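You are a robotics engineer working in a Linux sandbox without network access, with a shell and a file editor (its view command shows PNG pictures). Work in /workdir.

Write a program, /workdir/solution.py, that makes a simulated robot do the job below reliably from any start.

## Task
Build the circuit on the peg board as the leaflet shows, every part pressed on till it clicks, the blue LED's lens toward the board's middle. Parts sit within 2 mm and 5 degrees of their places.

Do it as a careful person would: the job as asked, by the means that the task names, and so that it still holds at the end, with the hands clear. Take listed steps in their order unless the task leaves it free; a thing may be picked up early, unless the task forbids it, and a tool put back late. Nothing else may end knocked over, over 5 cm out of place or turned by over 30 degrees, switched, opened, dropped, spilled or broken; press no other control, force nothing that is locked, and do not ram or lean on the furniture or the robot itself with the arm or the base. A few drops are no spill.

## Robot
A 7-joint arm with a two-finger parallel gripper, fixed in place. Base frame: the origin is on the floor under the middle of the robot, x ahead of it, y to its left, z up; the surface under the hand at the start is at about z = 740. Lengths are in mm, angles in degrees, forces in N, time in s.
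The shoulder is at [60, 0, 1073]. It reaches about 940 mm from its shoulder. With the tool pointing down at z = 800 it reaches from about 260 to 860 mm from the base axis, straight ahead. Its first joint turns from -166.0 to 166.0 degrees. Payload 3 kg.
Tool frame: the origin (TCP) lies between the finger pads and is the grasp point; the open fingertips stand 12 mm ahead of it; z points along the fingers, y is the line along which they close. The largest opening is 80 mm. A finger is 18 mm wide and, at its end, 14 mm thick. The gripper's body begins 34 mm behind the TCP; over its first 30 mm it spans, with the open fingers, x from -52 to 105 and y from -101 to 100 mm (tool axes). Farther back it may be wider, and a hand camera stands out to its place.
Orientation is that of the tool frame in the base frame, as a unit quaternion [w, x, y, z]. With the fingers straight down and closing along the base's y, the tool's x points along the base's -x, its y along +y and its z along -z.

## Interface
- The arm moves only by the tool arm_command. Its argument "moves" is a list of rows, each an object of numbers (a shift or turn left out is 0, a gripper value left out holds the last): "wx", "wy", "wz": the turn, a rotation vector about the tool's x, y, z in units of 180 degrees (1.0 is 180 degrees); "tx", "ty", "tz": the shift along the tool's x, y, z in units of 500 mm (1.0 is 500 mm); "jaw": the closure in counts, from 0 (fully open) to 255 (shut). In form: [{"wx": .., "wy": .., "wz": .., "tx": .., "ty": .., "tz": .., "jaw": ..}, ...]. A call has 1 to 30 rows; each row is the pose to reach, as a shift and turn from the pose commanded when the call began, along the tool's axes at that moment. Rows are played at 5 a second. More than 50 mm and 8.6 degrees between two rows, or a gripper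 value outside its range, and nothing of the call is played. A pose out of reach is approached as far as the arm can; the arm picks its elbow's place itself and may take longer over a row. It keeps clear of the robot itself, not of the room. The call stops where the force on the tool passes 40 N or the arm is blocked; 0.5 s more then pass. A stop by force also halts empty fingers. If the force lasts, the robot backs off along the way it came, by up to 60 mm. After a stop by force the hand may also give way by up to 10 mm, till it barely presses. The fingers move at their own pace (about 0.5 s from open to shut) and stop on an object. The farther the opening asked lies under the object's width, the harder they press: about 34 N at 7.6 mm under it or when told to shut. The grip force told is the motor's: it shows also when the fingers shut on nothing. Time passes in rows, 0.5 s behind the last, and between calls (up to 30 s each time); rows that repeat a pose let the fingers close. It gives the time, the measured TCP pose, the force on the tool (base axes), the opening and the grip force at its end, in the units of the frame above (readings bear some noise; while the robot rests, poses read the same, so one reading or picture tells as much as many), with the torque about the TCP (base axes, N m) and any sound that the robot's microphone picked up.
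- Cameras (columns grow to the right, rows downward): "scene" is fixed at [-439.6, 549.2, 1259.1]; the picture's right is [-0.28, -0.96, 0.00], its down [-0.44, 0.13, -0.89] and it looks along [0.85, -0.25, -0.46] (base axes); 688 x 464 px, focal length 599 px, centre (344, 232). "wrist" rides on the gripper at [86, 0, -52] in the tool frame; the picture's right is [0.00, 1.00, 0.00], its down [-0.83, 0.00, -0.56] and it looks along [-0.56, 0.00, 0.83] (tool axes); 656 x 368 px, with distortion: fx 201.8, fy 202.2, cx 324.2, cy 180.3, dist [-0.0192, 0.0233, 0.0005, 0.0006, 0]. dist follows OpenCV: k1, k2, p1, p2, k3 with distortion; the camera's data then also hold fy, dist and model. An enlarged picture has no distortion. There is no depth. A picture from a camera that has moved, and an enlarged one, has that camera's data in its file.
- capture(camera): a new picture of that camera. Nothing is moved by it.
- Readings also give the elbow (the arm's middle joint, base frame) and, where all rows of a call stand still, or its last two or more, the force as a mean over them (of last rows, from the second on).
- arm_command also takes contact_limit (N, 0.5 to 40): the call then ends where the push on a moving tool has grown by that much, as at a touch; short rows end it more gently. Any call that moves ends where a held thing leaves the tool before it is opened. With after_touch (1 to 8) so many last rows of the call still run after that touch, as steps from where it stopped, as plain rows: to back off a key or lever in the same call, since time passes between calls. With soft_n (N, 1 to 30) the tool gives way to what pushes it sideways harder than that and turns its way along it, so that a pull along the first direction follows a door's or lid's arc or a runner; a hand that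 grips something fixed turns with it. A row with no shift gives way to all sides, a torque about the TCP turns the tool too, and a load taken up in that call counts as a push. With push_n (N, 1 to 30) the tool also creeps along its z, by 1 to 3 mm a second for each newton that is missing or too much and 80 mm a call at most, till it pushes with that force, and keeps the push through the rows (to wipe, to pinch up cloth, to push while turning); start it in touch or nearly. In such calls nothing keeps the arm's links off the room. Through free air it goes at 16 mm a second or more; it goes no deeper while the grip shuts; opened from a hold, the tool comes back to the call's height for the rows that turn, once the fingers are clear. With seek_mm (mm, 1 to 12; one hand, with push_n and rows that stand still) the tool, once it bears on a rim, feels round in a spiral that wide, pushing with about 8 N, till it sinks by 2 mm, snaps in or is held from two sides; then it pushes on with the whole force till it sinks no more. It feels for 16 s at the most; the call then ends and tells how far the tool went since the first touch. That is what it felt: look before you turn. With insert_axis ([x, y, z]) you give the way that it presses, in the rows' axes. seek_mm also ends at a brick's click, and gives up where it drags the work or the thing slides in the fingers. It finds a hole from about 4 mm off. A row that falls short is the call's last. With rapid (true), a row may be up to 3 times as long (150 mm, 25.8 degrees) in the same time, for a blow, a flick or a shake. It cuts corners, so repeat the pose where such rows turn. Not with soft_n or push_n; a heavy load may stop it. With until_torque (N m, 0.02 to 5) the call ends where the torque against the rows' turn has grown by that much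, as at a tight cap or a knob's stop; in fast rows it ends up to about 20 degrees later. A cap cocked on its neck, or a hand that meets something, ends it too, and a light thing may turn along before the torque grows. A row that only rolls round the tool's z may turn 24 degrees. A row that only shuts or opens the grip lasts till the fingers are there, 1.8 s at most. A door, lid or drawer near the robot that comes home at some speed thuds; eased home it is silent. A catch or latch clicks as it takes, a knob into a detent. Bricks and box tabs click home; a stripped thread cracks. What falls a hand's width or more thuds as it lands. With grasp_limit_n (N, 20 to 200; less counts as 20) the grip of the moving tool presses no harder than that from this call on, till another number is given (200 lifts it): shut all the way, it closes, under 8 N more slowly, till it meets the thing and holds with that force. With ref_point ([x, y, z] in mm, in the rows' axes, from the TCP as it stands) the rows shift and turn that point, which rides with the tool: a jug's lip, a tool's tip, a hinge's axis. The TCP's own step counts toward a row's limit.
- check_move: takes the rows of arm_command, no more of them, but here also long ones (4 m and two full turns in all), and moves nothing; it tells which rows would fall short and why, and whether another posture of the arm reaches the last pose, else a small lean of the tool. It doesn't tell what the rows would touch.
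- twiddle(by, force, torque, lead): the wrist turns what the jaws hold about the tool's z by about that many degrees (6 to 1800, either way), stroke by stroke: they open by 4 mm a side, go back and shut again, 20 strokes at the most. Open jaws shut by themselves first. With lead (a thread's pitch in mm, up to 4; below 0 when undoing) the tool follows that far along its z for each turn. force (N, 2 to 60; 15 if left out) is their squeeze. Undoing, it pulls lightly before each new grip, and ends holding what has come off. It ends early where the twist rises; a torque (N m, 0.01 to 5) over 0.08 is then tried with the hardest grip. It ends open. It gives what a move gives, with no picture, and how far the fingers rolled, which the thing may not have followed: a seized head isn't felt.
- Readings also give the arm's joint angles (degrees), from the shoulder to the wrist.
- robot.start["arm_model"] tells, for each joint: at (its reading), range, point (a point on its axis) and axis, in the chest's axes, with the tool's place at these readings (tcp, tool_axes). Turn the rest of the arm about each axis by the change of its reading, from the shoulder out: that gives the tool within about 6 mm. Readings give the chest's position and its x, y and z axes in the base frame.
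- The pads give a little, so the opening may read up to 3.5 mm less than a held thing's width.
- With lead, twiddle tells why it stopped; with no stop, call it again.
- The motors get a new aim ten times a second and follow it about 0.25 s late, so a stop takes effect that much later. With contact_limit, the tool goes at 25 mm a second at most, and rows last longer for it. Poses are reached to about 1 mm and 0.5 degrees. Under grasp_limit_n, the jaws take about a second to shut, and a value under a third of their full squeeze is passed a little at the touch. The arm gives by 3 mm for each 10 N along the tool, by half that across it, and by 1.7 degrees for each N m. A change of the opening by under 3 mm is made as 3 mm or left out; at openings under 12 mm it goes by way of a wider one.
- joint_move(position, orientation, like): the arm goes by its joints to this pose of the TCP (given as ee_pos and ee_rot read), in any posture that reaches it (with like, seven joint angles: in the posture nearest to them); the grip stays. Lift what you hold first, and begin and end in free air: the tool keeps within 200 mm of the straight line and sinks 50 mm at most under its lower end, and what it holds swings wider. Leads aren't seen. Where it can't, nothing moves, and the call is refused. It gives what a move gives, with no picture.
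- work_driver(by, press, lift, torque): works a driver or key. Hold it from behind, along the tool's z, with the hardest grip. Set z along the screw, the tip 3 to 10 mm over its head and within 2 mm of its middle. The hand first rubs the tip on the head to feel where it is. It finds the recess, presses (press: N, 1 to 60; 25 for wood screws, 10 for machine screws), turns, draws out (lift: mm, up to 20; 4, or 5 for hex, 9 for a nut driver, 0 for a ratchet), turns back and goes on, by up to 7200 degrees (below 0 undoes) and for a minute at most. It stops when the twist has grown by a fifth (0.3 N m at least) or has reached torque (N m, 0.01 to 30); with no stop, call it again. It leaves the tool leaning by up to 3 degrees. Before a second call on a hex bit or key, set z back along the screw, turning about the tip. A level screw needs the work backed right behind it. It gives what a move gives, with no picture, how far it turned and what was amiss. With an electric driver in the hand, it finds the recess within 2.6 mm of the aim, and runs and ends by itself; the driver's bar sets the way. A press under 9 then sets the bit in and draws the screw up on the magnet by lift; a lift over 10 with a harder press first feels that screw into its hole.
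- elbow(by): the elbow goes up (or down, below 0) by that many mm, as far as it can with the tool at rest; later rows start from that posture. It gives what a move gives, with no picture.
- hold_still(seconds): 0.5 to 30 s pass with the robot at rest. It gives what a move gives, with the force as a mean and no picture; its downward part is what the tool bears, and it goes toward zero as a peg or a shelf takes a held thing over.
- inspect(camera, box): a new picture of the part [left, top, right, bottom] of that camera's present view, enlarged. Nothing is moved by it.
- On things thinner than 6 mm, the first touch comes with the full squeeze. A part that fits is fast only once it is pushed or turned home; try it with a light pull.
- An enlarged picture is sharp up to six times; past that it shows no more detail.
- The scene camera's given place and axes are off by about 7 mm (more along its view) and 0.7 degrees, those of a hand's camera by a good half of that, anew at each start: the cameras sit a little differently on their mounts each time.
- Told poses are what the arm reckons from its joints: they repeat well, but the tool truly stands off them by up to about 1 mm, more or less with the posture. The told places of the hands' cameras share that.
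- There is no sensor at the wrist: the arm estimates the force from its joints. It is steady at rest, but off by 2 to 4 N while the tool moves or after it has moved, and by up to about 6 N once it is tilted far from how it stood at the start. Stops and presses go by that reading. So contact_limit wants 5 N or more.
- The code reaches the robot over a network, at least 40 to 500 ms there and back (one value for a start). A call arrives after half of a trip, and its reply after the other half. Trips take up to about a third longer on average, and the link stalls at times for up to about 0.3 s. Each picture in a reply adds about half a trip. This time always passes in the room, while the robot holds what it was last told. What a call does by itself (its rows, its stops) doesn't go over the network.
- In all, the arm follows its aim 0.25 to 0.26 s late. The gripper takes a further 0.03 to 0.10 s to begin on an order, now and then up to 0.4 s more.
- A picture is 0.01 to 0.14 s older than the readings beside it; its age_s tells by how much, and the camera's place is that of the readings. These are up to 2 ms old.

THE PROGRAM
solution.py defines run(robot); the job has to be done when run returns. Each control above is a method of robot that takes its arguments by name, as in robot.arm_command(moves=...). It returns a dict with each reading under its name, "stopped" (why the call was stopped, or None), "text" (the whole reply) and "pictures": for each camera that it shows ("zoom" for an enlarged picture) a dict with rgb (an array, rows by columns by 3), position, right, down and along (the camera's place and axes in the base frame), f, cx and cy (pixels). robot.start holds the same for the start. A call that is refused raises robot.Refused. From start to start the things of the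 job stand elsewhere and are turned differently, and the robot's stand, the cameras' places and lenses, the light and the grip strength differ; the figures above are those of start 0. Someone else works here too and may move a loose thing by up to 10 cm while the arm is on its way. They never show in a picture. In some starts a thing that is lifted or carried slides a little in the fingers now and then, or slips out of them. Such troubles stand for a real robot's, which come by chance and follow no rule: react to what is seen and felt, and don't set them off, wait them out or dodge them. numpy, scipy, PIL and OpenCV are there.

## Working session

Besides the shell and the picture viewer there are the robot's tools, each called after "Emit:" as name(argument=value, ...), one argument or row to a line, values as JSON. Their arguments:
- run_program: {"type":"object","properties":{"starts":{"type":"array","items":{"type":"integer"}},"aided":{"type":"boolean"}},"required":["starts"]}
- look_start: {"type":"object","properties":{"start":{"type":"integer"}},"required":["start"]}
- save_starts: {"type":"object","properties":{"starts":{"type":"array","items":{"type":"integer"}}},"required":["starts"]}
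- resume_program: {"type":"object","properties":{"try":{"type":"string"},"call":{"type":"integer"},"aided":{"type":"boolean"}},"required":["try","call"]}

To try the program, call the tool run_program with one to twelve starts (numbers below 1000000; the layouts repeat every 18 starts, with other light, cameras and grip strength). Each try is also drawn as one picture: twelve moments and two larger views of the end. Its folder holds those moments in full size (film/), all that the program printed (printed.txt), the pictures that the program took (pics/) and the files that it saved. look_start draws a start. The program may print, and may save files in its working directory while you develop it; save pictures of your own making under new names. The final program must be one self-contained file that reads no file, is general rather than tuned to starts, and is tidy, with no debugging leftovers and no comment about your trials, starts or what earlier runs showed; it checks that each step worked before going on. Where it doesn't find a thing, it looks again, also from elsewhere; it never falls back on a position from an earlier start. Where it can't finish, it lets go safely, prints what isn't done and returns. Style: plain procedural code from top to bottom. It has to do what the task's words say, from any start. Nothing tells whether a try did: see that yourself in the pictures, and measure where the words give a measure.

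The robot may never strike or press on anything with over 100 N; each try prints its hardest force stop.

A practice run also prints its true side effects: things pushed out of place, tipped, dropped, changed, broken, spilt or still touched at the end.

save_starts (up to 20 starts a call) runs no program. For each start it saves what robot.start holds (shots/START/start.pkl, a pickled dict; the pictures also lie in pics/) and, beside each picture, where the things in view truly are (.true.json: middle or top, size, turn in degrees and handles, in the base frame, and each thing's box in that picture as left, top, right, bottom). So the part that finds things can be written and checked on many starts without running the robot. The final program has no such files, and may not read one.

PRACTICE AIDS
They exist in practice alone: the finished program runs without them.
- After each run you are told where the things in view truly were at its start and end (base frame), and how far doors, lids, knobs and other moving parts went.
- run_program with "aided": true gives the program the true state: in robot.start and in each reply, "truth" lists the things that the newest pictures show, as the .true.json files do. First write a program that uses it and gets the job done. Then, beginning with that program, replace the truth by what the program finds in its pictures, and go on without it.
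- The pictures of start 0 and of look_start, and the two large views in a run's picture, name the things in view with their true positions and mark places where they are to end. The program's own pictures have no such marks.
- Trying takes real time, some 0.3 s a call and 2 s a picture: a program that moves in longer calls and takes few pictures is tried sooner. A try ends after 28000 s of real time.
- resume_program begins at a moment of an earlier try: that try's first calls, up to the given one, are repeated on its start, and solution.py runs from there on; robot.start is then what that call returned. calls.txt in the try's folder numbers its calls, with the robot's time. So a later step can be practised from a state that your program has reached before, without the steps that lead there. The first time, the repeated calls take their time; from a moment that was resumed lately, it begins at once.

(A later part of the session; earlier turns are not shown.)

Emit:
run_program(
  starts=[72,73,74,75,76,77,78,79,80,81,82,83],
)

```text
start 72: the program ran to its end; ended at 1017 s after 758 calls; force stops 1, the hardest at 40 N; side effects: none; picture: runs/039_start72/film.png
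truly, at the start (base frame, mm): peg board middle [408.0, 313.0, 750.0], turned 54.0 degrees; battery block middle [268.0, 640.0, 757.0], turned -47.0 degrees; six-stud link middle [249.0, 557.0, 751.0], turned -47.0 degrees; six-stud link middle [217.0, 529.0, 751.0], turned -49.0 degrees; three-stud link middle [356.0, 514.0, 751.0], turned -131.0 degrees; three-stud link middle [195.0, 484.0, 751.0], turned 152.0 degrees; three-stud link middle [117.0, 513.0, 751.0], turned -50.0 degrees; two-stud link middle [147.0, 409.0, 751.0], turned -154.0 degrees; two-stud link middle [86.0, 495.0, 751.0], turned 140.0 degrees; two-stud link middle [120.0, 443.0, 751.0], turned 32.0 degrees; two-stud link middle [304.0, 575.0, 751.0], turned -1.0 degrees; slide switch module middle [675.0, 68.0, 751.0], turned -44.0 degrees; fuse module middle [617.0, -62.0, 748.0], turned -13.0 degrees; resistor module middle [565.0, 103.0, 751.0], turned -68.0 degrees; resistor module middle [637.0, 30.0, 751.0], turned -41.0 degrees; resistor module middle [604.0, 198.0, 749.0], turned -46.0 degrees
truly, at the end (base frame, mm): peg board middle [407.0, 313.0, 750.0], turned 54.0 degrees; battery block middle [354.0, 240.0, 768.0], turned 144.0 degrees; six-stud link middle [508.0, 308.0, 762.0], turned -126.0 degrees; six-stud link middle [373.0, 408.0, 762.0], turned -126.0 degrees; three-stud link middle [482.0, 414.0, 762.0], turned 144.0 degrees; three-stud link middle [416.0, 324.0, 762.0], turned 144.0 degrees; three-stud link middle [449.0, 369.0, 762.0], turned -37.0 degrees; two-stud link middle [332.0, 281.0, 770.0], turned 144.0 degrees; two-stud link middle [310.0, 298.0, 762.0], turned 144.0 degrees; two-stud link middle [400.0, 232.0, 770.0], turned -36.0 degrees; two-stud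 link middle [422.0, 215.0, 762.0], turned -36.0 degrees; slide switch module middle [315.0, 329.0, 770.0], turned -126.0 degrees; fuse module middle [450.0, 229.0, 770.0], turned 54.0 degrees; resistor module middle [404.0, 402.0, 770.0], turned -36.0 degrees; resistor module middle [371.0, 357.0, 770.0], turned -36.0 degrees; resistor module middle [527.0, 381.0, 770.0], turned -36.0 degrees
The circuit is built.

start 73: the program ran to its end; ended at 1176 s after 795 calls; force stops 0; side effects: none; picture: runs/039_start73/film.png
truly, at the start (base frame, mm): peg board middle [540.0, 75.0, 750.0], turned -90.0 degrees; battery block middle [645.0, 436.0, 757.0], turned -6.0 degrees; six-stud link middle [557.0, 393.0, 751.0], turned -93.0 degrees; six-stud link middle [514.0, 397.0, 751.0], turned -95.0 degrees; three-stud link middle [476.0, 453.0, 751.0], turned -97.0 degrees; three-stud link middle [466.0, 349.0, 751.0], turned -99.0 degrees; three-stud link middle [433.0, 457.0, 751.0], turned -96.0 degrees; two-stud link middle [415.0, 391.0, 751.0], turned -167.0 degrees; two-stud link middle [390.0, 458.0, 751.0], turned -99.0 degrees; two-stud link middle [585.0, 281.0, 749.0], turned -110.0 degrees; two-stud link middle [665.0, 357.0, 751.0], turned -24.0 degrees; slide switch module middle [495.0, -330.0, 749.0], turned -145.0 degrees; fuse module middle [397.0, -292.0, 749.0], turned -144.0 degrees; resistor module middle [405.0, -136.0, 749.0], turned 108.0 degrees; resistor module middle [469.0, -166.0, 751.0], turned -74.0 degrees; resistor module middle [511.0, -243.0, 751.0], turned 10.0 degrees
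truly, at the end (base frame, mm): peg board middle [540.0, 75.0, 750.0], turned -90.0 degrees; battery block middle [540.0, 165.0, 768.0], turned 0.0 degrees; six-stud link middle [456.0, 19.0, 762.0], turned -90.0 degrees; six-stud link middle [624.0, 19.0, 762.0], turned -90.0 degrees; three-stud link middle [540.0, 5.0, 762.0], turned 180.0 degrees; three-stud link middle [540.0, 61.0, 762.0], turned -180.0 degrees; three-stud link middle [540.0, -51.0, 762.0], turned -180.0 degrees; two-stud link middle [610.0, 145.0, 762.0], turned 180.0 degrees; two-stud link middle [582.0, 145.0, 770.0], turned -180.0 degrees; two-stud link middle [498.0, 145.0, 770.0], turned 180.0 degrees; two-stud link middle [470.0, 145.0, 762.0], turned 0.0 degrees; slide switch module middle [624.0, 117.0, 770.0], turned -90.0 degrees; fuse module middle [456.0, 117.0, 770.0], turned -90.0 degrees; resistor module middle [484.0, -51.0, 770.0], turned 180.0 degrees; resistor module middle [596.0, 5.0, 770.0], turned 0.0 degrees; resistor module middle [596.0, 61.0, 770.0], turned 0.0 degrees
The circuit is built.

start 74: the program ran to its end; ended at 1357 s after 739 calls; force stops 0; side effects: none; picture: runs/039_start74/film.png
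truly, at the start (base frame, mm): peg board middle [372.0, 437.0, 750.0], turned -139.0 degrees; battery block middle [204.0, 760.0, 757.0], turned -39.0 degrees; six-stud link middle [197.0, 676.0, 751.0], turned -39.0 degrees; six-stud link middle [169.0, 643.0, 751.0], turned -41.0 degrees; three-stud link middle [102.0, 645.0, 751.0], turned -43.0 degrees; three-stud link middle [149.0, 563.0, 751.0], turned 173.0 degrees; three-stud link middle [300.0, 584.0, 745.0], turned -135.0 degrees; two-stud link middle [335.0, 663.0, 749.0], turned 157.0 degrees; two-stud link middle [74.0, 549.0, 751.0], turned -76.0 degrees; two-stud link middle [122.0, 513.0, 751.0], turned -45.0 degrees; two-stud link middle [295.0, 717.0, 751.0], turned 101.0 degrees; slide switch module middle [639.0, 174.0, 751.0], turned -44.0 degrees; fuse module middle [551.0, 83.0, 751.0], turned 141.0 degrees; resistor module middle [444.0, 230.0, 748.0], turned -48.0 degrees; resistor module middle [602.0, 137.0, 751.0], turned -41.0 degrees; resistor module middle [600.0, 288.0, 751.0], turned -42.0 degrees
truly, at the end (base frame, mm): peg board middle [371.0, 437.0, 750.0], turned -140.0 degrees; battery block middle [440.0, 496.0, 768.0], turned -50.0 degrees; six-stud link middle [274.0, 465.0, 762.0], turned 40.0 degrees; six-stud link middle [383.0, 337.0, 762.0], turned 40.0 degrees; three-stud link middle [360.0, 428.0, 762.0], turned -49.0 degrees; three-stud link middle [318.0, 392.0, 762.0], turned 130.0 degrees; three-stud link middle [275.0, 355.0, 762.0], turned -49.0 degrees; two-stud link middle [397.0, 514.0, 770.0], turned 130.0 degrees; two-stud link middle [452.0, 450.0, 770.0], turned -50.0 degrees; two-stud link middle [470.0, 429.0, 762.0], turned -49.0 degrees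; two-stud link middle [379.0, 536.0, 762.0], turned 130.0 degrees; slide switch module middle [458.0, 400.0, 770.0], turned 41.0 degrees; fuse module middle [349.0, 528.0, 770.0], turned -140.0 degrees; resistor module middle [397.0, 385.0, 770.0], turned -49.0 degrees; resistor module middle [239.0, 398.0, 770.0], turned -50.0 degrees; resistor module middle [354.0, 349.0, 770.0], turned -50.0 degrees
The circuit is built.

start 75: the program ran to its end; ended at 1127 s after 784 calls; force stops 0; side effects: none; picture: runs/039_start75/film.png
truly, at the start (base frame, mm): peg board middle [561.0, 32.0, 750.0], turned -89.0 degrees; battery block middle [634.0, 400.0, 757.0], turned 87.0 degrees; six-stud link middle [576.0, 367.0, 751.0], turned -87.0 degrees; six-stud link middle [526.0, 336.0, 751.0], turned -91.0 degrees; three-stud link middle [484.0, 389.0, 751.0], turned -93.0 degrees; three-stud link middle [504.0, 231.0, 751.0], turned 9.0 degrees; three-stud link middle [441.0, 390.0, 751.0], turned -92.0 degrees; two-stud link middle [432.0, 253.0, 751.0], turned 87.0 degrees; two-stud link middle [398.0, 389.0, 751.0], turned -95.0 degrees; two-stud link middle [399.0, 329.0, 751.0], turned 178.0 degrees; two-stud link middle [429.0, 299.0, 751.0], turned -178.0 degrees; slide switch module middle [550.0, -331.0, 751.0], turned -88.0 degrees; fuse module middle [415.0, -367.0, 749.0], turned -84.0 degrees; resistor module middle [417.0, -168.0, 749.0], turned -14.0 degrees; resistor module middle [501.0, -390.0, 748.0], turned 101.0 degrees; resistor module middle [602.0, -222.0, 751.0], turned -86.0 degrees
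truly, at the end (base frame, mm): peg board middle [560.0, 32.0, 750.0], turned -89.0 degrees; battery block middle [558.0, 122.0, 768.0], turned 1.0 degrees; six-stud link middle [477.0, -26.0, 762.0], turned -89.0 degrees; six-stud link middle [645.0, -23.0, 762.0], turned -89.0 degrees; three-stud link middle [562.0, -38.0, 762.0], turned -179.0 degrees; three-stud link middle [561.0, 18.0, 762.0], turned 1.0 degrees; three-stud link middle [563.0, -94.0, 762.0], turned -179.0 degrees; two-stud link middle [601.0, 103.0, 770.0], turned 1.0 degrees; two-stud link middle [489.0, 100.0, 762.0], turned -179.0 degrees; two-stud link middle [629.0, 103.0, 762.0], turned -179.0 degrees; two-stud link middle [517.0, 101.0, 770.0], turned -179.0 degrees; slide switch module middle [643.0, 75.0, 770.0], turned -89.0 degrees; fuse module middle [475.0, 72.0, 770.0], turned -89.0 degrees; resistor module middle [618.0, -37.0, 770.0], turned 1.0 degrees; resistor module middle [507.0, -95.0, 770.0], turned 1.0 degrees; resistor module middle [617.0, 19.0, 770.0], turned 1.0 degrees
The circuit is built.

start 76: the program ran to its end; ended at 1053 s after 783 calls; force stops 0; side effects: none; picture: runs/039_start76/film.png
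truly, at the start (base frame, mm): peg board middle [409.0, 456.0, 750.0], turned -48.0 degrees; battery block middle [289.0, 700.0, 757.0], turned 85.0 degrees; six-stud link middle [204.0, 663.0, 751.0], turned -43.0 degrees; six-stud link middle [173.0, 633.0, 751.0], turned -45.0 degrees; three-stud link middle [106.0, 639.0, 751.0], turned -47.0 degrees; three-stud link middle [180.0, 566.0, 751.0], turned -49.0 degrees; three-stud link middle [76.0, 609.0, 751.0], turned -46.0 degrees; two-stud link middle [148.0, 537.0, 751.0], turned -46.0 degrees; two-stud link middle [47.0, 577.0, 751.0], turned -49.0 degrees; two-stud link middle [117.0, 506.0, 751.0], turned -49.0 degrees; two-stud link middle [249.0, 559.0, 751.0], turned -136.0 degrees; slide switch module middle [639.0, 174.0, 751.0], turned -44.0 degrees; fuse module middle [576.0, 58.0, 749.0], turned 154.0 degrees; resistor module middle [440.0, 187.0, 749.0], turned -156.0 degrees; resistor module middle [602.0, 136.0, 751.0], turned -41.0 degrees; resistor module middle [691.0, 307.0, 749.0], turned 49.0 degrees
truly, at the end (base frame, mm): peg board middle [410.0, 456.0, 750.0], turned -48.0 degrees; battery block middle [350.0, 524.0, 768.0], turned 41.0 degrees; six-stud link middle [510.0, 470.0, 762.0], turned -49.0 degrees; six-stud link middle [384.0, 358.0, 762.0], turned -48.0 degrees; three-stud link middle [493.0, 362.0, 762.0], turned 42.0 degrees; three-stud link middle [419.0, 445.0, 762.0], turned -139.0 degrees; three-stud link middle [456.0, 404.0, 762.0], turned 41.0 degrees; two-stud link middle [332.0, 480.0, 770.0], turned 42.0 degrees; two-stud link middle [394.0, 536.0, 770.0], turned -138.0 degrees; two-stud link middle [311.0, 462.0, 762.0], turned -138.0 degrees; two-stud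 link middle [415.0, 555.0, 762.0], turned -138.0 degrees; slide switch module middle [444.0, 543.0, 770.0], turned -48.0 degrees; fuse module middle [319.0, 432.0, 770.0], turned 131.0 degrees; resistor module middle [498.0, 441.0, 770.0], turned -139.0 degrees; resistor module middle [461.0, 483.0, 770.0], turned 41.0 degrees; resistor module middle [451.0, 325.0, 770.0], turned 42.0 degrees
The circuit is built.

start 77: the program ran to its end; ended at 1373 s after 795 calls; force stops 1, the hardest at 40 N; side effects: none; picture: runs/039_start77/film.png
truly, at the start (base frame, mm): peg board middle [438.0, 295.0, 750.0], turned 39.0 degrees; battery block middle [264.0, 685.0, 757.0], turned 59.0 degrees; six-stud link middle [230.0, 572.0, 751.0], turned -50.0 degrees; six-stud link middle [196.0, 546.0, 751.0], turned -52.0 degrees; three-stud link middle [131.0, 561.0, 751.0], turned -54.0 degrees; three-stud link middle [307.0, 424.0, 745.0], turned -30.0 degrees; three-stud link middle [96.0, 535.0, 751.0], turned -53.0 degrees; two-stud link middle [193.0, 473.0, 751.0], turned -141.0 degrees; two-stud link middle [83.0, 485.0, 751.0], turned -172.0 degrees; two-stud link middle [352.0, 529.0, 751.0], turned 44.0 degrees; two-stud link middle [286.0, 563.0, 751.0], turned -82.0 degrees; slide switch module middle [646.0, 94.0, 751.0], turned -33.0 degrees; fuse module middle [628.0, -22.0, 751.0], turned -38.0 degrees; resistor module middle [507.0, 37.0, 749.0], turned 98.0 degrees; resistor module middle [659.0, 21.0, 751.0], turned -32.0 degrees; resistor module middle [632.0, 170.0, 751.0], turned -32.0 degrees
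truly, at the end (base frame, mm): peg board middle [438.0, 295.0, 750.0], turned 39.0 degrees; battery block middle [367.0, 238.0, 768.0], turned 129.0 degrees; six-stud link middle [428.0, 396.0, 762.0], turned 39.0 degrees; six-stud link middle [534.0, 265.0, 762.0], turned 39.0 degrees; three-stud link middle [449.0, 304.0, 762.0], turned -51.0 degrees; three-stud link middle [536.0, 374.0, 762.0], turned -51.0 degrees; three-stud link middle [492.0, 339.0, 762.0], turned -51.0 degrees; two-stud link middle [410.0, 219.0, 770.0], turned 129.0 degrees; two-stud link middle [427.0, 197.0, 762.0], turned 129.0 degrees; two-stud link middle [357.0, 284.0, 770.0], turned 129.0 degrees; two-stud link middle [339.0, 306.0, 762.0], turned -51.0 degrees; slide switch module middle [352.0, 334.0, 770.0], turned 39.0 degrees; fuse module middle [458.0, 204.0, 770.0], turned 39.0 degrees; resistor module middle [571.0, 331.0, 770.0], turned 129.0 degrees; resistor module middle [457.0, 383.0, 770.0], turned -51.0 degrees; resistor module middle [413.0, 348.0, 770.0], turned -51.0 degrees
The circuit is built.

start 78: the program ran to its end; ended at 938 s after 730 calls; force stops 0; side effects: none; picture: runs/039_start78/film.png
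truly, at the start (base frame, mm): peg board middle [417.0, 444.0, 750.0], turned -45.0 degrees; battery block middle [241.0, 724.0, 757.0], turned 51.0 degrees; six-stud link middle [204.0, 663.0, 751.0], turned -43.0 degrees; six-stud link middle [173.0, 633.0, 751.0], turned -45.0 degrees; three-stud link middle [106.0, 639.0, 751.0], turned -47.0 degrees; three-stud link middle [64.0, 586.0, 751.0], turned 71.0 degrees; three-stud link middle [319.0, 669.0, 751.0], turned -90.0 degrees; two-stud link middle [157.0, 482.0, 751.0], turned -131.0 degrees; two-stud link middle [183.0, 442.0, 745.0], turned -27.0 degrees; two-stud link middle [172.0, 573.0, 751.0], turned -179.0 degrees; two-stud link middle [297.0, 591.0, 746.0], turned 49.0 degrees; slide switch module middle [654.0, 157.0, 751.0], turned -29.0 degrees; fuse module middle [582.0, 72.0, 749.0], turned -38.0 degrees; resistor module middle [456.0, 200.0, 749.0], turned -47.0 degrees; resistor module middle [599.0, 141.0, 751.0], turned -43.0 degrees; resistor module middle [602.0, 293.0, 751.0], turned -43.0 degrees
truly, at the end (base frame, mm): peg board middle [417.0, 444.0, 750.0], turned -45.0 degrees; battery block middle [354.0, 508.0, 768.0], turned 45.0 degrees; six-stud link middle [397.0, 345.0, 762.0], turned -46.0 degrees; six-stud link middle [516.0, 463.0, 762.0], turned -45.0 degrees; three-stud link middle [506.0, 354.0, 762.0], turned -135.0 degrees; three-stud link middle [427.0, 434.0, 762.0], turned 45.0 degrees; three-stud link middle [467.0, 394.0, 762.0], turned -135.0 degrees; two-stud link middle [418.0, 543.0, 762.0], turned -135.0 degrees; two-stud link middle [398.0, 523.0, 770.0], turned 45.0 degrees; two-stud link middle [318.0, 444.0, 762.0], turned -135.0 degrees;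 two-stud link middle [338.0, 464.0, 770.0], turned 45.0 degrees; slide switch module middle [447.0, 533.0, 770.0], turned -45.0 degrees; fuse module middle [328.0, 414.0, 770.0], turned -45.0 degrees; resistor module middle [466.0, 315.0, 770.0], turned -135.0 degrees; resistor module middle [467.0, 473.0, 770.0], turned 45.0 degrees; resistor module middle [506.0, 433.0, 770.0], turned 44.0 degrees
The circuit is built.

start 79: the program ran to its end; ended at 1049 s after 820 calls; force stops 0; side effects: none; picture: runs/039_start79/film.png
truly, at the start (base frame, mm): peg board middle [501.0, 446.0, 750.0], turned -46.0 degrees; battery block middle [279.0, 756.0, 757.0], turned -132.0 degrees; six-stud link middle [270.0, 659.0, 751.0], turned -41.0 degrees; six-stud link middle [241.0, 628.0, 751.0], turned -43.0 degrees; three-stud link middle [216.0, 601.0, 751.0], turned -29.0 degrees; three-stud link middle [254.0, 457.0, 748.0], turned 139.0 degrees; three-stud link middle [144.0, 600.0, 751.0], turned -44.0 degrees; two-stud link middle [255.0, 531.0, 751.0], turned -65.0 degrees; two-stud link middle [169.0, 542.0, 751.0], turned -140.0 degrees; two-stud link middle [326.0, 552.0, 749.0], turned -172.0 degrees; two-stud link middle [360.0, 674.0, 751.0], turned -39.0 degrees; slide switch module middle [745.0, 150.0, 749.0], turned -71.0 degrees; fuse module middle [569.0, 134.0, 749.0], turned -98.0 degrees; resistor module middle [529.0, 184.0, 749.0], turned 56.0 degrees; resistor module middle [672.0, 137.0, 751.0], turned -41.0 degrees; resistor module middle [671.0, 288.0, 751.0], turned -42.0 degrees
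truly, at the end (base frame, mm): peg board middle [501.0, 446.0, 750.0], turned -46.0 degrees; battery block middle [438.0, 511.0, 768.0], turned 44.0 degrees; six-stud link middle [480.0, 347.0, 762.0], turned -45.0 degrees; six-stud link middle [600.0, 464.0, 762.0], turned -46.0 degrees; three-stud link middle [511.0, 436.0, 762.0], turned 44.0 degrees; three-stud link middle [550.0, 396.0, 762.0], turned -136.0 degrees; three-stud link middle [589.0, 356.0, 762.0], turned 44.0 degrees; two-stud link middle [402.0, 447.0, 762.0], turned -135.0 degrees; two-stud link middle [502.0, 545.0, 762.0], turned -135.0 degrees; two-stud link middle [422.0, 466.0, 770.0], turned -136.0 degrees; two-stud link middle [482.0, 525.0, 770.0], turned 44.0 degrees; slide switch module middle [532.0, 535.0, 770.0], turned -46.0 degrees; fuse module middle [411.0, 417.0, 770.0], turned -46.0 degrees; resistor module middle [549.0, 317.0, 770.0], turned 44.0 degrees; resistor module middle [551.0, 475.0, 770.0], turned 44.0 degrees; resistor module middle [590.0, 435.0, 770.0], turned 44.0 degrees
The circuit is built.

start 80: the program ran to its end; ended at 963 s after 755 calls; force stops 0; side effects: none; picture: runs/039_start80/film.png
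truly, at the start (base frame, mm): peg board middle [418.0, 440.0, 750.0], turned -42.0 degrees; battery block middle [225.0, 791.0, 757.0], turned 9.0 degrees; six-stud link middle [207.0, 680.0, 751.0], turned -45.0 degrees; six-stud link middle [175.0, 651.0, 751.0], turned -48.0 degrees; three-stud link middle [109.0, 661.0, 751.0], turned -50.0 degrees; three-stud link middle [154.0, 593.0, 751.0], turned 39.0 degrees; three-stud link middle [77.0, 632.0, 751.0], turned -49.0 degrees; two-stud link middle [172.0, 527.0, 751.0], turned 147.0 degrees; two-stud link middle [46.0, 602.0, 751.0], turned -51.0 degrees; two-stud link middle [113.0, 528.0, 751.0], turned -51.0 degrees; two-stud link middle [269.0, 691.0, 751.0], turned -143.0 degrees; slide switch module middle [654.0, 155.0, 751.0], turned -33.0 degrees; fuse module middle [561.0, 62.0, 749.0], turned 171.0 degrees; resistor module middle [490.0, 138.0, 749.0], turned 41.0 degrees; resistor module middle [600.0, 132.0, 751.0], turned -43.0 degrees; resistor module middle [604.0, 284.0, 751.0], turned -44.0 degrees
truly, at the end (base frame, mm): peg board middle [418.0, 439.0, 750.0], turned -42.0 degrees; battery block middle [351.0, 500.0, 768.0], turned 48.0 degrees; six-stud link middle [404.0, 340.0, 762.0], turned -42.0 degrees; six-stud link middle [516.0, 464.0, 762.0], turned -42.0 degrees; three-stud link middle [470.0, 393.0, 762.0], turned -132.0 degrees; three-stud link middle [429.0, 430.0, 762.0], turned 48.0 degrees; three-stud link middle [512.0, 355.0, 762.0], turned -132.0 degrees; two-stud link middle [338.0, 455.0, 770.0], turned -132.0 degrees; two-stud link middle [319.0, 434.0, 762.0], turned -132.0 degrees; two-stud link middle [394.0, 518.0, 770.0], turned -132.0 degrees; two-stud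 link middle [413.0, 538.0, 762.0], turned -132.0 degrees; slide switch module middle [443.0, 530.0, 770.0], turned -42.0 degrees; fuse module middle [331.0, 405.0, 770.0], turned 138.0 degrees; resistor module middle [474.0, 314.0, 770.0], turned 48.0 degrees; resistor module middle [508.0, 434.0, 770.0], turned 48.0 degrees; resistor module middle [466.0, 472.0, 770.0], turned -132.0 degrees
The circuit is built.

start 81: the program ran to its end; ended at 1261 s after 918 calls; force stops 0; side effects: none; picture: runs/039_start81/film.png
truly, at the start (base frame, mm): peg board middle [350.0, 442.0, 750.0], turned -132.0 degrees; battery block middle [201.0, 830.0, 755.0], turned 146.0 degrees; six-stud link middle [226.0, 669.0, 751.0], turned 150.0 degrees; six-stud link middle [138.0, 668.0, 751.0], turned -45.0 degrees; three-stud link middle [71.0, 675.0, 751.0], turned -47.0 degrees; three-stud link middle [210.0, 568.0, 748.0], turned -86.0 degrees; three-stud link middle [18.0, 621.0, 751.0], turned -136.0 degrees; two-stud link middle [126.0, 518.0, 751.0], turned 64.0 degrees; two-stud link middle [325.0, 689.0, 748.0], turned -116.0 degrees; two-stud link middle [82.0, 542.0, 751.0], turned -49.0 degrees; two-stud link middle [279.0, 712.0, 751.0], turned -160.0 degrees; slide switch module middle [604.0, 209.0, 751.0], turned -44.0 degrees; fuse module middle [500.0, 163.0, 751.0], turned -45.0 degrees; resistor module middle [402.0, 223.0, 749.0], turned 15.0 degrees; resistor module middle [566.0, 172.0, 751.0], turned -41.0 degrees; resistor module middle [519.0, 249.0, 751.0], turned 42.0 degrees
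truly, at the end (base frame, mm): peg board middle [349.0, 442.0, 750.0], turned -133.0 degrees; battery block middle [410.0, 509.0, 768.0], turned -43.0 degrees; six-stud link middle [249.0, 458.0, 762.0], turned -133.0 degrees; six-stud link middle [373.0, 344.0, 762.0], turned -132.0 degrees; three-stud link middle [340.0, 432.0, 762.0], turned -43.0 degrees; three-stud link middle [264.0, 349.0, 762.0], turned -43.0 degrees; three-stud link middle [302.0, 391.0, 762.0], turned 138.0 degrees; two-stud link middle [427.0, 465.0, 770.0], turned 137.0 degrees; two-stud link middle [365.0, 522.0, 770.0], turned -42.0 degrees; two-stud link middle [448.0, 446.0, 762.0], turned -43.0 degrees; two-stud link middle [345.0, 541.0, 762.0], turned 138.0 degrees; slide switch module middle [439.0, 416.0, 770.0], turned -132.0 degrees; fuse module middle [316.0, 530.0, 770.0], turned -132.0 degrees; resistor module middle [223.0, 387.0, 770.0], turned -43.0 degrees; resistor module middle [381.0, 394.0, 770.0], turned -42.0 degrees; resistor module middle [343.0, 353.0, 770.0], turned -42.0 degrees
The circuit is built.

start 82: the program ran to its end; ended at 1026 s after 795 calls; force stops 0; side effects: none; picture: runs/039_start82/film.png
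truly, at the start (base frame, mm): peg board middle [412.0, 384.0, 750.0], turned -46.0 degrees; battery block middle [317.0, 608.0, 757.0], turned 20.0 degrees; six-stud link middle [233.0, 712.0, 751.0], turned 111.0 degrees; six-stud link middle [173.0, 562.0, 751.0], turned -45.0 degrees; three-stud link middle [172.0, 677.0, 751.0], turned 136.0 degrees; three-stud link middle [223.0, 459.0, 751.0], turned 50.0 degrees; three-stud link middle [76.0, 538.0, 751.0], turned -46.0 degrees; two-stud link middle [122.0, 478.0, 751.0], turned 130.0 degrees; two-stud link middle [24.0, 528.0, 751.0], turned -97.0 degrees; two-stud link middle [117.0, 436.0, 751.0], turned -49.0 degrees; two-stud link middle [165.0, 398.0, 749.0], turned -59.0 degrees; slide switch module middle [628.0, 123.0, 751.0], turned -44.0 degrees; fuse module middle [559.0, 2.0, 749.0], turned -4.0 degrees; resistor module middle [468.0, 123.0, 751.0], turned -72.0 degrees; resistor module middle [615.0, 54.0, 749.0], turned 141.0 degrees; resistor module middle [588.0, 237.0, 751.0], turned -42.0 degrees
truly, at the end (base frame, mm): peg board middle [412.0, 384.0, 750.0], turned -46.0 degrees; battery block middle [349.0, 449.0, 768.0], turned 44.0 degrees; six-stud link middle [390.0, 285.0, 762.0], turned 134.0 degrees; six-stud link middle [511.0, 401.0, 762.0], turned -46.0 degrees; three-stud link middle [460.0, 333.0, 762.0], turned -136.0 degrees; three-stud link middle [422.0, 374.0, 762.0], turned 44.0 degrees; three-stud link middle [499.0, 293.0, 762.0], turned 44.0 degrees; two-stud link middle [313.0, 386.0, 762.0], turned 44.0 degrees; two-stud link middle [414.0, 483.0, 762.0], turned -136.0 degrees; two-stud link middle [394.0, 464.0, 770.0], turned -137.0 degrees; two-stud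 link middle [333.0, 405.0, 770.0], turned -136.0 degrees; slide switch module middle [444.0, 472.0, 770.0], turned -46.0 degrees; fuse module middle [322.0, 356.0, 770.0], turned -46.0 degrees; resistor module middle [462.0, 412.0, 770.0], turned -136.0 degrees; resistor module middle [458.0, 254.0, 770.0], turned -136.0 degrees; resistor module middle [501.0, 372.0, 770.0], turned 44.0 degrees
The circuit is built.

start 83: the program ran to its end; ended at 1201 s after 914 calls; force stops 0; side effects: none; picture: runs/039_start83/film.png
truly, at the start (base frame, mm): peg board middle [358.0, 475.0, 750.0], turned -46.0 degrees; battery block middle [159.0, 796.0, 757.0], turned -81.0 degrees; six-stud link middle [160.0, 696.0, 751.0], turned -40.0 degrees; six-stud link middle [131.0, 665.0, 751.0], turned -42.0 degrees; three-stud link middle [64.0, 668.0, 751.0], turned -44.0 degrees; three-stud link middle [141.0, 598.0, 751.0], turned -46.0 degrees; three-stud link middle [26.0, 613.0, 751.0], turned 110.0 degrees; two-stud link middle [116.0, 556.0, 751.0], turned -78.0 degrees; two-stud link middle [259.0, 648.0, 751.0], turned 73.0 degrees; two-stud link middle [81.0, 536.0, 751.0], turned -46.0 degrees; two-stud link middle [279.0, 710.0, 751.0], turned -72.0 degrees; slide switch module middle [613.0, 199.0, 751.0], turned -52.0 degrees; fuse module middle [527.0, 136.0, 751.0], turned -56.0 degrees; resistor module middle [454.0, 183.0, 748.0], turned 25.0 degrees; resistor module middle [570.0, 167.0, 751.0], turned -50.0 degrees; resistor module middle [591.0, 317.0, 751.0], turned -50.0 degrees
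truly, at the end (base frame, mm): peg board middle [358.0, 475.0, 750.0], turned -46.0 degrees; battery block middle [295.0, 539.0, 768.0], turned 44.0 degrees; six-stud link middle [457.0, 493.0, 762.0], turned -46.0 degrees; six-stud link middle [337.0, 376.0, 762.0], turned -46.0 degrees; three-stud link middle [446.0, 384.0, 762.0], turned 44.0 degrees; three-stud link middle [407.0, 424.0, 762.0], turned -136.0 degrees; three-stud link middle [368.0, 464.0, 762.0], turned 44.0 degrees; two-stud link middle [259.0, 476.0, 762.0], turned -136.0 degrees; two-stud link middle [359.0, 574.0, 762.0], turned 44.0 degrees; two-stud link middle [279.0, 495.0, 770.0], turned -135.0 degrees; two-stud link middle [339.0, 554.0, 770.0], turned -136.0 degrees; slide switch module middle [389.0, 563.0, 770.0], turned -46.0 degrees; fuse module middle [268.0, 446.0, 770.0], turned -46.0 degrees; resistor module middle [405.0, 345.0, 770.0], turned 44.0 degrees; resistor module middle [447.0, 463.0, 770.0], turned -136.0 degrees; resistor module middle [408.0, 503.0, 770.0], turned -136.0 degrees
The circuit is built.
```

```bash
cd /workdir && python odd.py 039 | cut -c1-420; echo; ls runs/039_start72 | grep -v -E '^v[0-9]|^o[0-9]|patch' | tr '\n' ' '; ls runs/039_start72/film; ls runs/039_start72/pics | tail -4
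```

```text
##### 039_start72 1334 s The circuit is built.
278 stock 20 of 20 clutter 0 grounds 3 lacking {}
289 direct battery T2-R2 [252 626 754] 0.0 67.8 |  in hand 1.0 [0.81 0.1 -0.55] [0.01 -0.06 0] | press 2.3 None [-1.2 -1.4 11.1] 1.0 | STOP stopped in row 12: the force on the tool passed its limit at 40 N (the [365.53 256.06 779.13] [1.62 0.03 -11.58] [-1.6 0.4 6.3] 13 snap | press 10.3 snap stopped in row 12: the force o [-1.6 0.4 6.3] 1.3
462 direct six P4-P9 [249 557 754] 0.0 22.0 | hover 0.02 [1.84 -0.85 2.05] [1] | hover 0.0 [0 0 -0] [2] | not placed None None [249 557 789] | search 61 ref 58 | searched board [] strays 0 | stock 17 of 17 clutter 0 grounds 3 lacking {}
1022 transfer fuse [618 -61 751] tilt 1 [0 1 0] [0 0 -2.1] 31.2 cost 3.8 lean 1 | landing [577.63 100.03 754.33] tilt 0 lean 0
1080 transfer lamp [652 244 759] tilt 102 [1 0 0] [0 0 12] 20.8 cost 11.5 lean 27 | landing [577.68 99.69 755.32] tilt 15 lean 60
1151 transfer motor [776 167 758] tilt 108 [1 0 0] [0 0 17] 28.8 cost 29.4 lean 0 | landing [572.17 99.16 763.86] tilt 108 lean 0
1180 transfer motor [569 100 758] tilt 94 [1 0 0] [0 0 17] 28.8 cost 8.2 lean 27 | landing [577.86 99.76 754.77] tilt 6 lean 61 | route 0 50 0 0
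##### 039_start73 1442 s The circuit is built.
318 stock 20 of 20 clutter 0 grounds 3 lacking {}
447 direct two U2-V2 [665 357 754] 0.0 22.0 |  in hand 0.85 [-1.23 0.52 1.19] [17.24 1.38 -0.26] | not placed 12.4 None [470 145 822] | landing [370.48 227.29 748.88] tilt 6 lean 9
661 direct three R5-T5 [466 350 754] 0.0 22.0 | hover 0.0 [-0 0 -0] [1] | hover 0.0 [-0 0 -0] [2] | not placed None None [467 349 789] | search 85 ref 82 | searched board [] strays 0 | stock 15 of 15 clutter 0 grounds 3 lacking {}
1102 transfer lamp [597 -171 758] tilt 105 [1 0 0] [0 0 12] 20.8 cost 14.6 lean 44 | landing [516.94 -187.29 755.56] tilt 23 lean 38 | route 0 50 0 0 | set down True stopped in row 5: the force on the tool changed by 11.1 [-2.54 0.04 -2.96] [-36 26 9 135 92 28 -148]
1175 transfer motor [675 -284 757] tilt 103 [1 0 0] [0 0 17] 28.8 cost 13.1 lean 27 | landing [516.72 -186.47 756.1] tilt 18 lean 58 | route 0 50 0 0
1208 transfer two [585 281 751] tilt 12 [0 1 0] [13 0 -2.1] 22.0 cost 2.8 lean 0 | landing [560.93 353.6 755.25] tilt 3 lean 9
1277 transfer motor [517 -186 755] tilt 21 [1 0 0] [0 0 12] 28.8 cost 3.1 lean 0 | landing [516.43 -187.61 754.3] tilt 0 lean 21
1377 transfer capacitor [611 -104 749] tilt 13 [1 0 0] [0 0 4] 14.2 cost 7.8 lean 0 | landing [582.14 -193.49 754.3] tilt 0 lean 13
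##### 039_start74 1523 s The circuit is built.
306 stock 20 of 20 clutter 0 grounds 3 lacking {}
482 direct two U2-V2 [74 549 754] 0.0 22.0 | STOP stopped in row 6: the held thing left the tool; the commanded pose is [328.93 538.18 821.98] [-33.5 37.07 0.1] [0.2 1.3 -0.1] 9 snap | travel stopped in row 6: the held thing left the tool; the commande [328.93 538.18 821.98] for [378.88 536.84 822.25] from [73.61 549.37 822.25] [-33.5 37.07 0.1 -0.05 0.09 4.57] [61 31 2 116 -3 34 -61] | not placed 0.0 stopped in row 
1242 transfer lamp [606 393 755] tilt 116 [1 0 0] [0 0 12] 20.8 cost 31.8 lean 0 | landing [612.54 276.55 760.77] tilt 116 lean 0
1273 transfer two [335 663 751] tilt 11 [0 1 0] [6 0 -2.1] 22.0 cost 2.9 lean 1 | landing [249.84 681.46 754.1] tilt 0 lean 11
1346 transfer lamp [612 273 758] tilt 104 [1 0 0] [0 0 12] 20.8 cost 13.3 lean 50 | landing [628.54 275.43 755.2] tilt 18 lean 36 | route 0 50 0 0 | set down True stopped in row 6: the force on the tool changed by 11.0 [-2.35 -0.48 -2.64] [1 42 27 114 70 10 -119]
##### 039_start75 1436 s The circuit is built.
320 stock 20 of 20 clutter 0 grounds 3 lacking {}
328 direct battery T2-R2 [655 399 753] 0.0 67.8 |  slid? 0.74 1.0 |  in hand 1.0 [-0.43 0.02 3.46] [-0.09 -2.52 -0.05] | press 2.3 None [-1.4 -0.2 5.8] 0.4
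990 direct LED V5-T5 [549 -223 754] 0.0 31.2 | STOP stopped in row 4: the held thing left the tool; the commanded pose is [536.67 -156.21 822.85] [-28.26 -173.52 -0.66] [0.4 -0.3 0.3] 13 snap | travel stopped in row 4: the held thing left the tool; the commande [536.67 -156.21 822.85] for [504.8 16.68 822.25] from [549.42 -223.04 822.25] [-28.26 -173.52 -0.66 0.09 -0.05 62.69] [-13 19 -4 137 3 24 41] | not placed 0.0
1069 transfer lamp [672 -183 758] tilt 106 [1 0 0] [0 0 12] 20.8 cost 29.3 lean 0 | landing [584.98 -263.18 757.92] tilt 106 lean 0
1095 transfer resistor [502 -390 751] tilt 6 [0 1 0] [-6 0 -2.1] 31.2 cost 2.4 lean 0 | hover 0.0 [0 0 0] [1] | hover 0.0 [0 0 0] [2] | search 157 ref 151 | searched board [] strays 0 | stock 5 of 5 clutter 0 grounds 3 lacking {'LED': 1}
1175 transfer lamp [585 -262 759] tilt 100 [1 0 0] [0 0 12] 20.8 cost 12.6 lean 27 | landing [487.56 -325.14 756.02] tilt 15 lean 59 | route 0 50 0 0
1260 transfer overturned module [518 -198 752] tilt 164 [1 0 0] [0 0 -2.1] 80 cost 39.6 lean 27 | landing [574.23 -213.85 762.14] tilt 87 lean 51 | route 0 50 0 0
1295 transfer overturned module [574 -216 759] tilt 89 [1 0 0] [0 0 -2.1] 80 cost 16.2 lean 20 | landing [577.2 -225.4 755.27] tilt 21 lean 48 | route 0 50 0 0
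##### 039_start76 1355 s The circuit is built.
315 stock 20 of 20 clutter 0 grounds 3 lacking {}
694 direct three R9-T9 [107 639 754] 0.0 22.0 | hover 0.08 [-4.41 -5.8 -11.32] [1] | hover 0.0 [0 0 0] [2] | not placed None None [108 639 789] | search 92 ref 89 | searched board [] strays 0 | stock 13 of 13 clutter 0 grounds 3 lacking {}
1077 transfer motor [770 223 759] tilt 92 [1 0 0] [0 0 17] 28.8 cost 28.2 lean 11 | landing [628.11 298.01 763.7] tilt 92 lean 11
1108 transfer lamp [644 382 755] tilt 116 [1 0 0] [0 0 12] 20.8 cost 31.8 lean 0 | landing [586.92 128.45 760.96] tilt 116 lean 0
1137 transfer motor [627 297 759] tilt 91 [1 0 0] [0 0 17] 28.8 cost 8.8 lean 44 | landing [626.13 289.9 754.55] tilt 6 lean 40
1212 transfer lamp [586 126 758] tilt 100 [1 0 0] [0 0 12] 20.8 cost 10.9 lean 50 | hover 0.58 [-0.42 -0.09 0.05] [3] | landing [588.97 136.67 754.92] tilt 12 lean 39
##### 039_start77 1572 s The circuit is built.
318 stock 20 of 20 clutter 0 grounds 3 lacking {}
332 direct battery T2-R2 [282 674 753] 0.0 67.8 |  in hand 1.0 [0.47 -0.16 -0.55] [-0.4 -0.09 0.07] | press 2.3 None [1.5 0.7 5.4] 0.6 | STOP stopped in row 12: the force on the tool passed its limit at 40 N (the [382.72 251.44 779.37] [1.6 -0.03 -12.18] [-0.5 -1.6 6] 13 snap | press 10.3 snap stopped in row 12: the force o [-0.5 -1.6 6] 1.8
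535 direct six P4-P9 [196 546 754] 0.0 22.0 | STOP stopped in row 13: the held thing left the tool; the commanded pose is [427.41 395.78 821.85] [0.38 0.52 0.29] [-1.2 0.9 -0.4] 14 snap | travel stopped in row 13: the held thing left the tool; the command [427.41 395.78 821.85] for [428.03 395.62 822.15] from [195.91 546.16 822.15] [0.38 0.52 0.29 -0.18 -0.05 0.37] [65 25 -17 129 15 29 -2] | not placed 0.0 stopped in
798 transfer six [379 432 743] tilt 165 [0 1 0] [24 0 -2.1] 22.0 cost 38.3 lean 27 | landing [303.53 572.4 821.68] tilt 66 lean 87 | route 0 50 0 0
845 transfer six [247 621 750] tilt 157 [0 1 0] [13 0 -2.1] 22.0 cost 37.0 lean 50 | landing [232.67 635.47 818.68] tilt 66 lean 64 | route 0 50 0 0 | set down True stopped in row 6: the force on the tool changed by 12.2 [-1.5 0.28 -0.89] [42 40 23 111 87 44 -145]
928 direct two Q2-R2 [352 529 754] 0.0 22.0 |  in hand 1.0 [2.04 -0.26 -0.43] [-0.29 0 -0.02] | travel None [352.15 288.69 821.93] for [355.23 285.87 822.15] from [355.95 285.09 782.63] [-4.13 0.61 0.21 -0.4 -0.31 -0.63] [16 10 26 153 -14 18 -76] |  in hand 1.0 [0.14 -0.1 -0.07] [-0.71 0.08 0.04]
1281 transfer motor [728 187 759] tilt 92 [1 0 0] [0 0 17] 28.8 cost 7.6 lean 27 | landing [647.61 53.07 754.45] tilt 6 lean 59 | route 0 50 0 0 | set down True stopped in row 6: the force on the tool changed by 19.2 [1.42 -0.4 -1.31] [34 42 -18 116 -81 46 -30]
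1319 direct motor P9-R9 [648 53 754] 0.0 31.2 |  slid? 0.31 1.0 |  in hand 1.0 [0.36 -0.16 3.85] [0.39 -1.46 0.01]
1371 transfer LED [812 139 751] tilt 6 [0 1 0] [-6 0 -2.1] 31.2 cost 2.4 lean 1 | descent failed stopped in row 3: the force on [0.14 0.03 -5.6 -0.26 0.04 -0.17] [0.14 0.03 -5.6 -0.26 0.04 -0.17] [7 67 6 58 -6 54 -125] | search 166 ref 163 | searched board [] strays 0 | stock 3 of 3 clutter 0 grounds 3 lacking {}
1420 transfer LED [812 140 751] tilt 6 [0 1 0] [0 0 -2.1] 31.2 cost 2.3 lean 0 | landing [650.13 50.87 754] tilt 0 lean 6
##### 039_start78 1268 s The circuit is built.
292 stock 20 of 20 clutter 0 grounds 3 lacking {}
993 transfer motor [733 261 758] tilt 94 [1 0 0] [0 0 17] 28.8 cost 11.9 lean 10 | landing [584.26 266.66 755.18] tilt 23 lean 60 | route 0 50 0 0
1056 transfer lamp [693 309 758] tilt 97 [1 0 0] [0 0 12] 20.8 cost 10.4 lean 27 | landing [593.83 280.77 755.11] tilt 9 lean 61 | route 0 50 0 0
1125 transfer two [297 590 748] tilt 34 [1 0 0] [0 0 -2.1] 51.2 cost 5.1 lean 0 | landing [225.12 639.03 753.86] tilt 0 lean 35
##### 039_start79 1387 s The circuit is built.
295 stock 20 of 20 clutter 0 grounds 3 lacking {}
522 direct six V4-V9 [270 658 753] 0.0 22.0 | STOP stopped in row 3: the held thing left the tool; the commanded pose is [479.47 344.61 787.19] [-0.29 -0.83 -6.32] [-1.4 1.2 0.8] 4 snap | lowering failed stopped in row 3: the held thing left th [-0.29 -0.83 -6.32 0.16 -0.01 0.17] | not placed 0.0 None [479 344 822] | search 72 ref 68 | hunt 74 six [479.28 346.01 765.69] share 0.78 [(217, 8), (106, 37), (100, 143), (2
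573 transfer six [479 346 766] tilt 8 [0 1 0] [0 0 -2.1] 22.0 cost 1.6 lean 0 | landing [365.11 330.84 747.39] tilt 0 lean 0
1048 transfer lamp [713 357 756] tilt 116 [1 0 0] [0 0 12] 20.8 cost 31.4 lean 0 | landing [652.98 237.09 760.09] tilt 116 lean 0
1074 transfer motor [790 299 756] tilt 104 [1 0 0] [0 0 17] 24.3 cost 30.1 lean 0 | landing [692.11 292.63 761.6] tilt 104 lean 0
1104 transfer two [326 551 751] tilt 12 [0 1 0] [-6 0 -2.1] 22.0 cost 1.6 lean 0 | landing [261.87 613.16 753.46] tilt 0 lean 12
1170 transfer lamp [650 235 757] tilt 105 [1 0 0] [0 0 12] 20.8 cost 14.0 lean 27 | landing [648.97 207.62 754.49] tilt 18 lean 60 | route 0 50 0 0
1246 transfer motor [692 289 758] tilt 90 [1 0 0] [0 0 17] 28.8 cost 11.6 lean 30 | landing [660.01 243.09 754.67] tilt 20 lean 40
##### 039_start80 1318 s The circuit is built.
296 stock 20 of 20 clutter 0 grounds 3 lacking {}
689 transfer battery [228 772 754] tilt 1 [1 0 0] [0 29 5] 67.8 cost 1.3 lean 10 | landing [-40.67 701.05 748.84] tilt 0 lean 11
935 direct resistor P7-R7 [601 133 755] 0.0 31.2 | hover 0.06 [0.62 0.6 0.03] [1] | hover 0.09 [0.62 0.6 0.03] [2] | not placed None None [599 131 790] | search 120 ref 117 | searched board [] strays 0 | stock 8 of 8 clutter 0 grounds 3 lacking {}
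1115 transfer motor [747 248 759] tilt 92 [1 0 0] [0 0 12] 24.3 cost 6.8 lean 34 | landing [580.95 184.4 754.84] tilt 0 lean 58 | route 0 50 0 0
1189 transfer fuse [561 62 753] tilt 7 [0 1 0] [6 0 -2.1] 31.2 cost 2.7 lean 5 | landing [585.62 139.39 754.84] tilt 0 lean 5
##### 039_start81 1559 s The circuit is built.
317 stock 20 of 20 clutter 0 grounds 3 lacking {}
641 transfer three [209 568 752] tilt 8 [0 1 0] [-13 0 -2.1] 17.5 cost 3.1 lean 4 | descent failed stopped in row 3: the force on [0.3 0.57 -3.81 -0.1 0.07 0.05] [0.3 0.57 -3.81 -0.1 0.07 0.05] [81 36 -6 120 -2 23 -15] | search 83 ref 80 | searched board [] strays 0 | stock 14 of 14 clutter 0 grounds 3 lacking {}
700 transfer battery [211 847 749] tilt 8 [1 0 0] [0 29 5] 67.8 cost 3.4 lean 20 | landing [-69.48 708.54 748.24] tilt 0 lean 28 | STOP stopped in row 8: the held thing left the tool; the commanded pose is [-60.89 697.75 822.4] [20.94 13.11 11.26] [2.1 2.3 -1.6] 10 snap | travel stopped in row 8: the held thing left the tool; the commande [-60.89 697.75 822.4] for [-84.94 685.16 777.67] from [198.39 824.2 822.39] [20
779 direct battery T2-R2 [4 758 749] 0.0 67.8 |  slid? 0.35 1.0 |  in hand 1.0 [-0.03 0.06 5.51] [0.27 -2.87 0.09] | press 2.3 None [-1.2 -1.2 4.4] 1.1
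858 transfer three [209 568 752] tilt 6 [0 1 0] [0 0 -2.1] 22.0 cost 2.4 lean 0 | landing [138.59 617.59 754.24] tilt 0 lean 6
1139 transfer lamp [631 392 756] tilt 115 [1 0 0] [0 0 12] 20.8 cost 32.0 lean 9 | landing [544.01 255.46 761.65] tilt 115 lean 9
1169 transfer motor [737 273 758] tilt 108 [1 0 0] [0 0 12] 28.8 cost 29.4 lean 0 | landing [732.16 170.8 757.89] tilt 108 lean 0
1198 topple [326 688 750] 39 0.0 | brushed None [-0.02 -0.56 -0.86]
1217 transfer lamp [541 257 758] tilt 100 [1 0 0] [0 0 12] 20.8 cost 9.4 lean 34 | landing [528.28 248.35 754.87] tilt 9 lean 57 | route 0 50 0 0
1280 transfer motor [734 170 753] tilt 91 [1 0 0] [0 0 17] 28.8 cost 8.8 lean 20 | landing [559.08 209.36 755.05] tilt 12 lean 59
1349 transfer two [323 690 751] tilt 21 [0 1 0] [6 0 -2.1] 22.0 cost 3.8 lean 10 | landing [204.57 688.97 754.98] tilt 3 lean 8
1375 direct two T2-U2 [205 689 754] 0.0 22.0 | STOP stopped in row 3: the held thing left the tool; the commanded pose is [246.68 646.09 823.5] [-170.78 -11.36 -1.11] [0.6 0.3 -1.3] 12 snap | travel stopped in row 3: the held thing left the tool; the commande [246.68 646.09 823.5] for [364.74 522.17 822.39] from [204.81 689.45 822.39] [-170.78 -11.36 -1.11 0.28 -0.11 53.74] [66 40 8 98 -8 42 -5] | not placed 0.0 stop
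1498 transfer capacitor [662 347 752] tilt 6 [0 1 0] [0 0 -2.1] 31.2 cost 2.3 lean 1 | landing [625.47 280.44 754.24] tilt 0 lean 6
##### 039_start82 1360 s The circuit is built.
312 stock 20 of 20 clutter 0 grounds 3 lacking {}
488 direct six P4-P9 [233 711 755] 0.0 22.0 | STOP stopped in row 5: the held thing left the tool; the commanded pose is [233.21 711.49 808.46] [0.44 0.24 14.33] [-1.8 -0.6 0.4] 6 snap | lift failed stopped in row 5: the held thing left the tool; the commanded pose is now the measured one 0.0 | not placed None None [234 711 836] | search 67 ref 64 | searched board [] strays 0 | stock 17 of 17 clutter 0 grounds 3 lack
1060 transfer lamp [649 273 758] tilt 104 [1 0 0] [0 0 12] 20.8 cost 29.0 lean 0 | landing [574.83 211.72 758.12] tilt 104 lean 0
1086 transfer motor [738 217 758] tilt 90 [1 0 0] [0 0 17] 28.8 cost 8.9 lean 45 | landing [764.82 80.71 749.56] tilt 6 lean 40 | route 0 50 0 0
1159 transfer two [165 397 752] tilt 11 [0 1 0] [6 0 -2.1] 22.0 cost 1.8 lean 1 | landing [136.33 484.56 754.64] tilt 0 lean 11
1223 transfer lamp [575 212 759] tilt 101 [1 0 0] [0 0 12] 20.8 cost 12.8 lean 20 | landing [577.97 209.02 755.82] tilt 21 lean 60 | route 0 50 0 0
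##### 039_start83 1536 s The circuit is built.
295 stock 20 of 20 clutter 0 grounds 3 lacking {}
305 direct two P2-Q2 [259 647 753] 0.0 22.0 |  in hand 0.96 [0.57 0.21 -0.56] [-2.49 -0.1 0.14] | press 10.3 None [-1.2 -0.6 19] 1.3 | press 16.3 None [-3.4 -3.2 30.4] 0.9 | STOP stopped in row 4: the held thing left the tool; the commanded pose is [360.34 573.87 821.08] [-0.78 -0.36 0.42] [-0.7 0.2 -1.1] 5  | travel stopped in row 4: the held thing left the tool; the commande [360.34 573.87 821.08] for [359.53 573.5
370 transfer two [361 574 765] tilt 1 [0 1 0] [0 0 -2.1] 22.0 cost 0.7 lean 1 | landing [186.66 412.13 747.35] tilt 0 lean 0
558 direct six V4-V9 [131 664 753] 0.0 22.0 | hover 0.0 [-0 0 -0] [3] | hover 0.0 [-0 0 -0] [4] | not placed None None [131 664 788] | search 74 ref 71 | searched board [] strays 0 | stock 17 of 17 clutter 0 grounds 3 lacking {}
829 transfer battery [139 793 753] tilt 0 [1 0 0] [0 29 5] 67.8 cost 1.3 lean 10 | landing [-58.76 694.76 747.35] tilt 0 lean 10
1106 transfer LED [529 287 753] tilt 0 [0 1 0] [16 0 3] 14.2 cost 12.3 lean 0 | landing [570.03 299.16 753.35] tilt 0 lean 0
1171 transfer lamp [627 384 757] tilt 106 [1 0 0] [0 0 12] 20.8 cost 15.6 lean 27 | travel None [654.37 389.25 800.03] for [655.54 389.61 788.25] from [393.73 426.29 954.6] [-6.43 0.14 -9.95 0.11 0.2 -0.1] [28 80 9 26 1 99 -159] | landing [602.43 321.01 754.52] tilt 21 lean 58 | route 0 50 0 0
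1256 transfer motor [717 292 757] tilt 110 [1 0 0] [0 0 17] 28.8 cost 29.0 lean 0 | landing [602.44 315.97 763.58] tilt 110 lean 0
1281 transfer resistor [454 183 751] tilt 6 [0 1 0] [13 0 -2.1] 31.2 cost 2.9 lean 0 | landing [557.44 160.17 753.35] tilt 0 lean 6
1340 transfer motor [603 312 758] tilt 91 [1 0 0] [0 0 17] 28.8 cost 7.5 lean 50 | landing [601.95 321.18 753.35] tilt 0 lean 41
1368 direct motor P9-R9 [603 323 753] 0.0 31.2 | STOP stopped in row 6: the held thing left the tool; the commanded pose is [486.13 423.57 821.99] [-0.64 0.16 -0.49] [-1.6 0.1 -0.7] 7 snap | travel stopped in row 6: the held thing left the tool; the commande [486.13 423.57 821.99] for [485.78 423 821.5] from [602.22 321.62 821.5] [-0.64 0.16 -0.49 0.02 -0.29 0.17] [56 31 -11 116 10 34 -6] | not placed 0.0 stopped in 
1411 transfer motor [528 386 747] tilt 0 [1 0 0] [0 0 12] 28.8 cost 3.0 lean 0 | landing [601.95 321.18 753.35] tilt 0 lean 0

calls.txt film film.png log.txt pics printed.txt scans.txt solution.py 00_0s.png
01_37s.png
02_89s.png
03_121s.png
04_170s.png
05_238s.png
06_336s.png
07_463s.png
08_640s.png
09_753s.png
10_881s.png
11_1017s.png
809_zoom.json
809_zoom.png
811_zoom.json
811_zoom.png
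```

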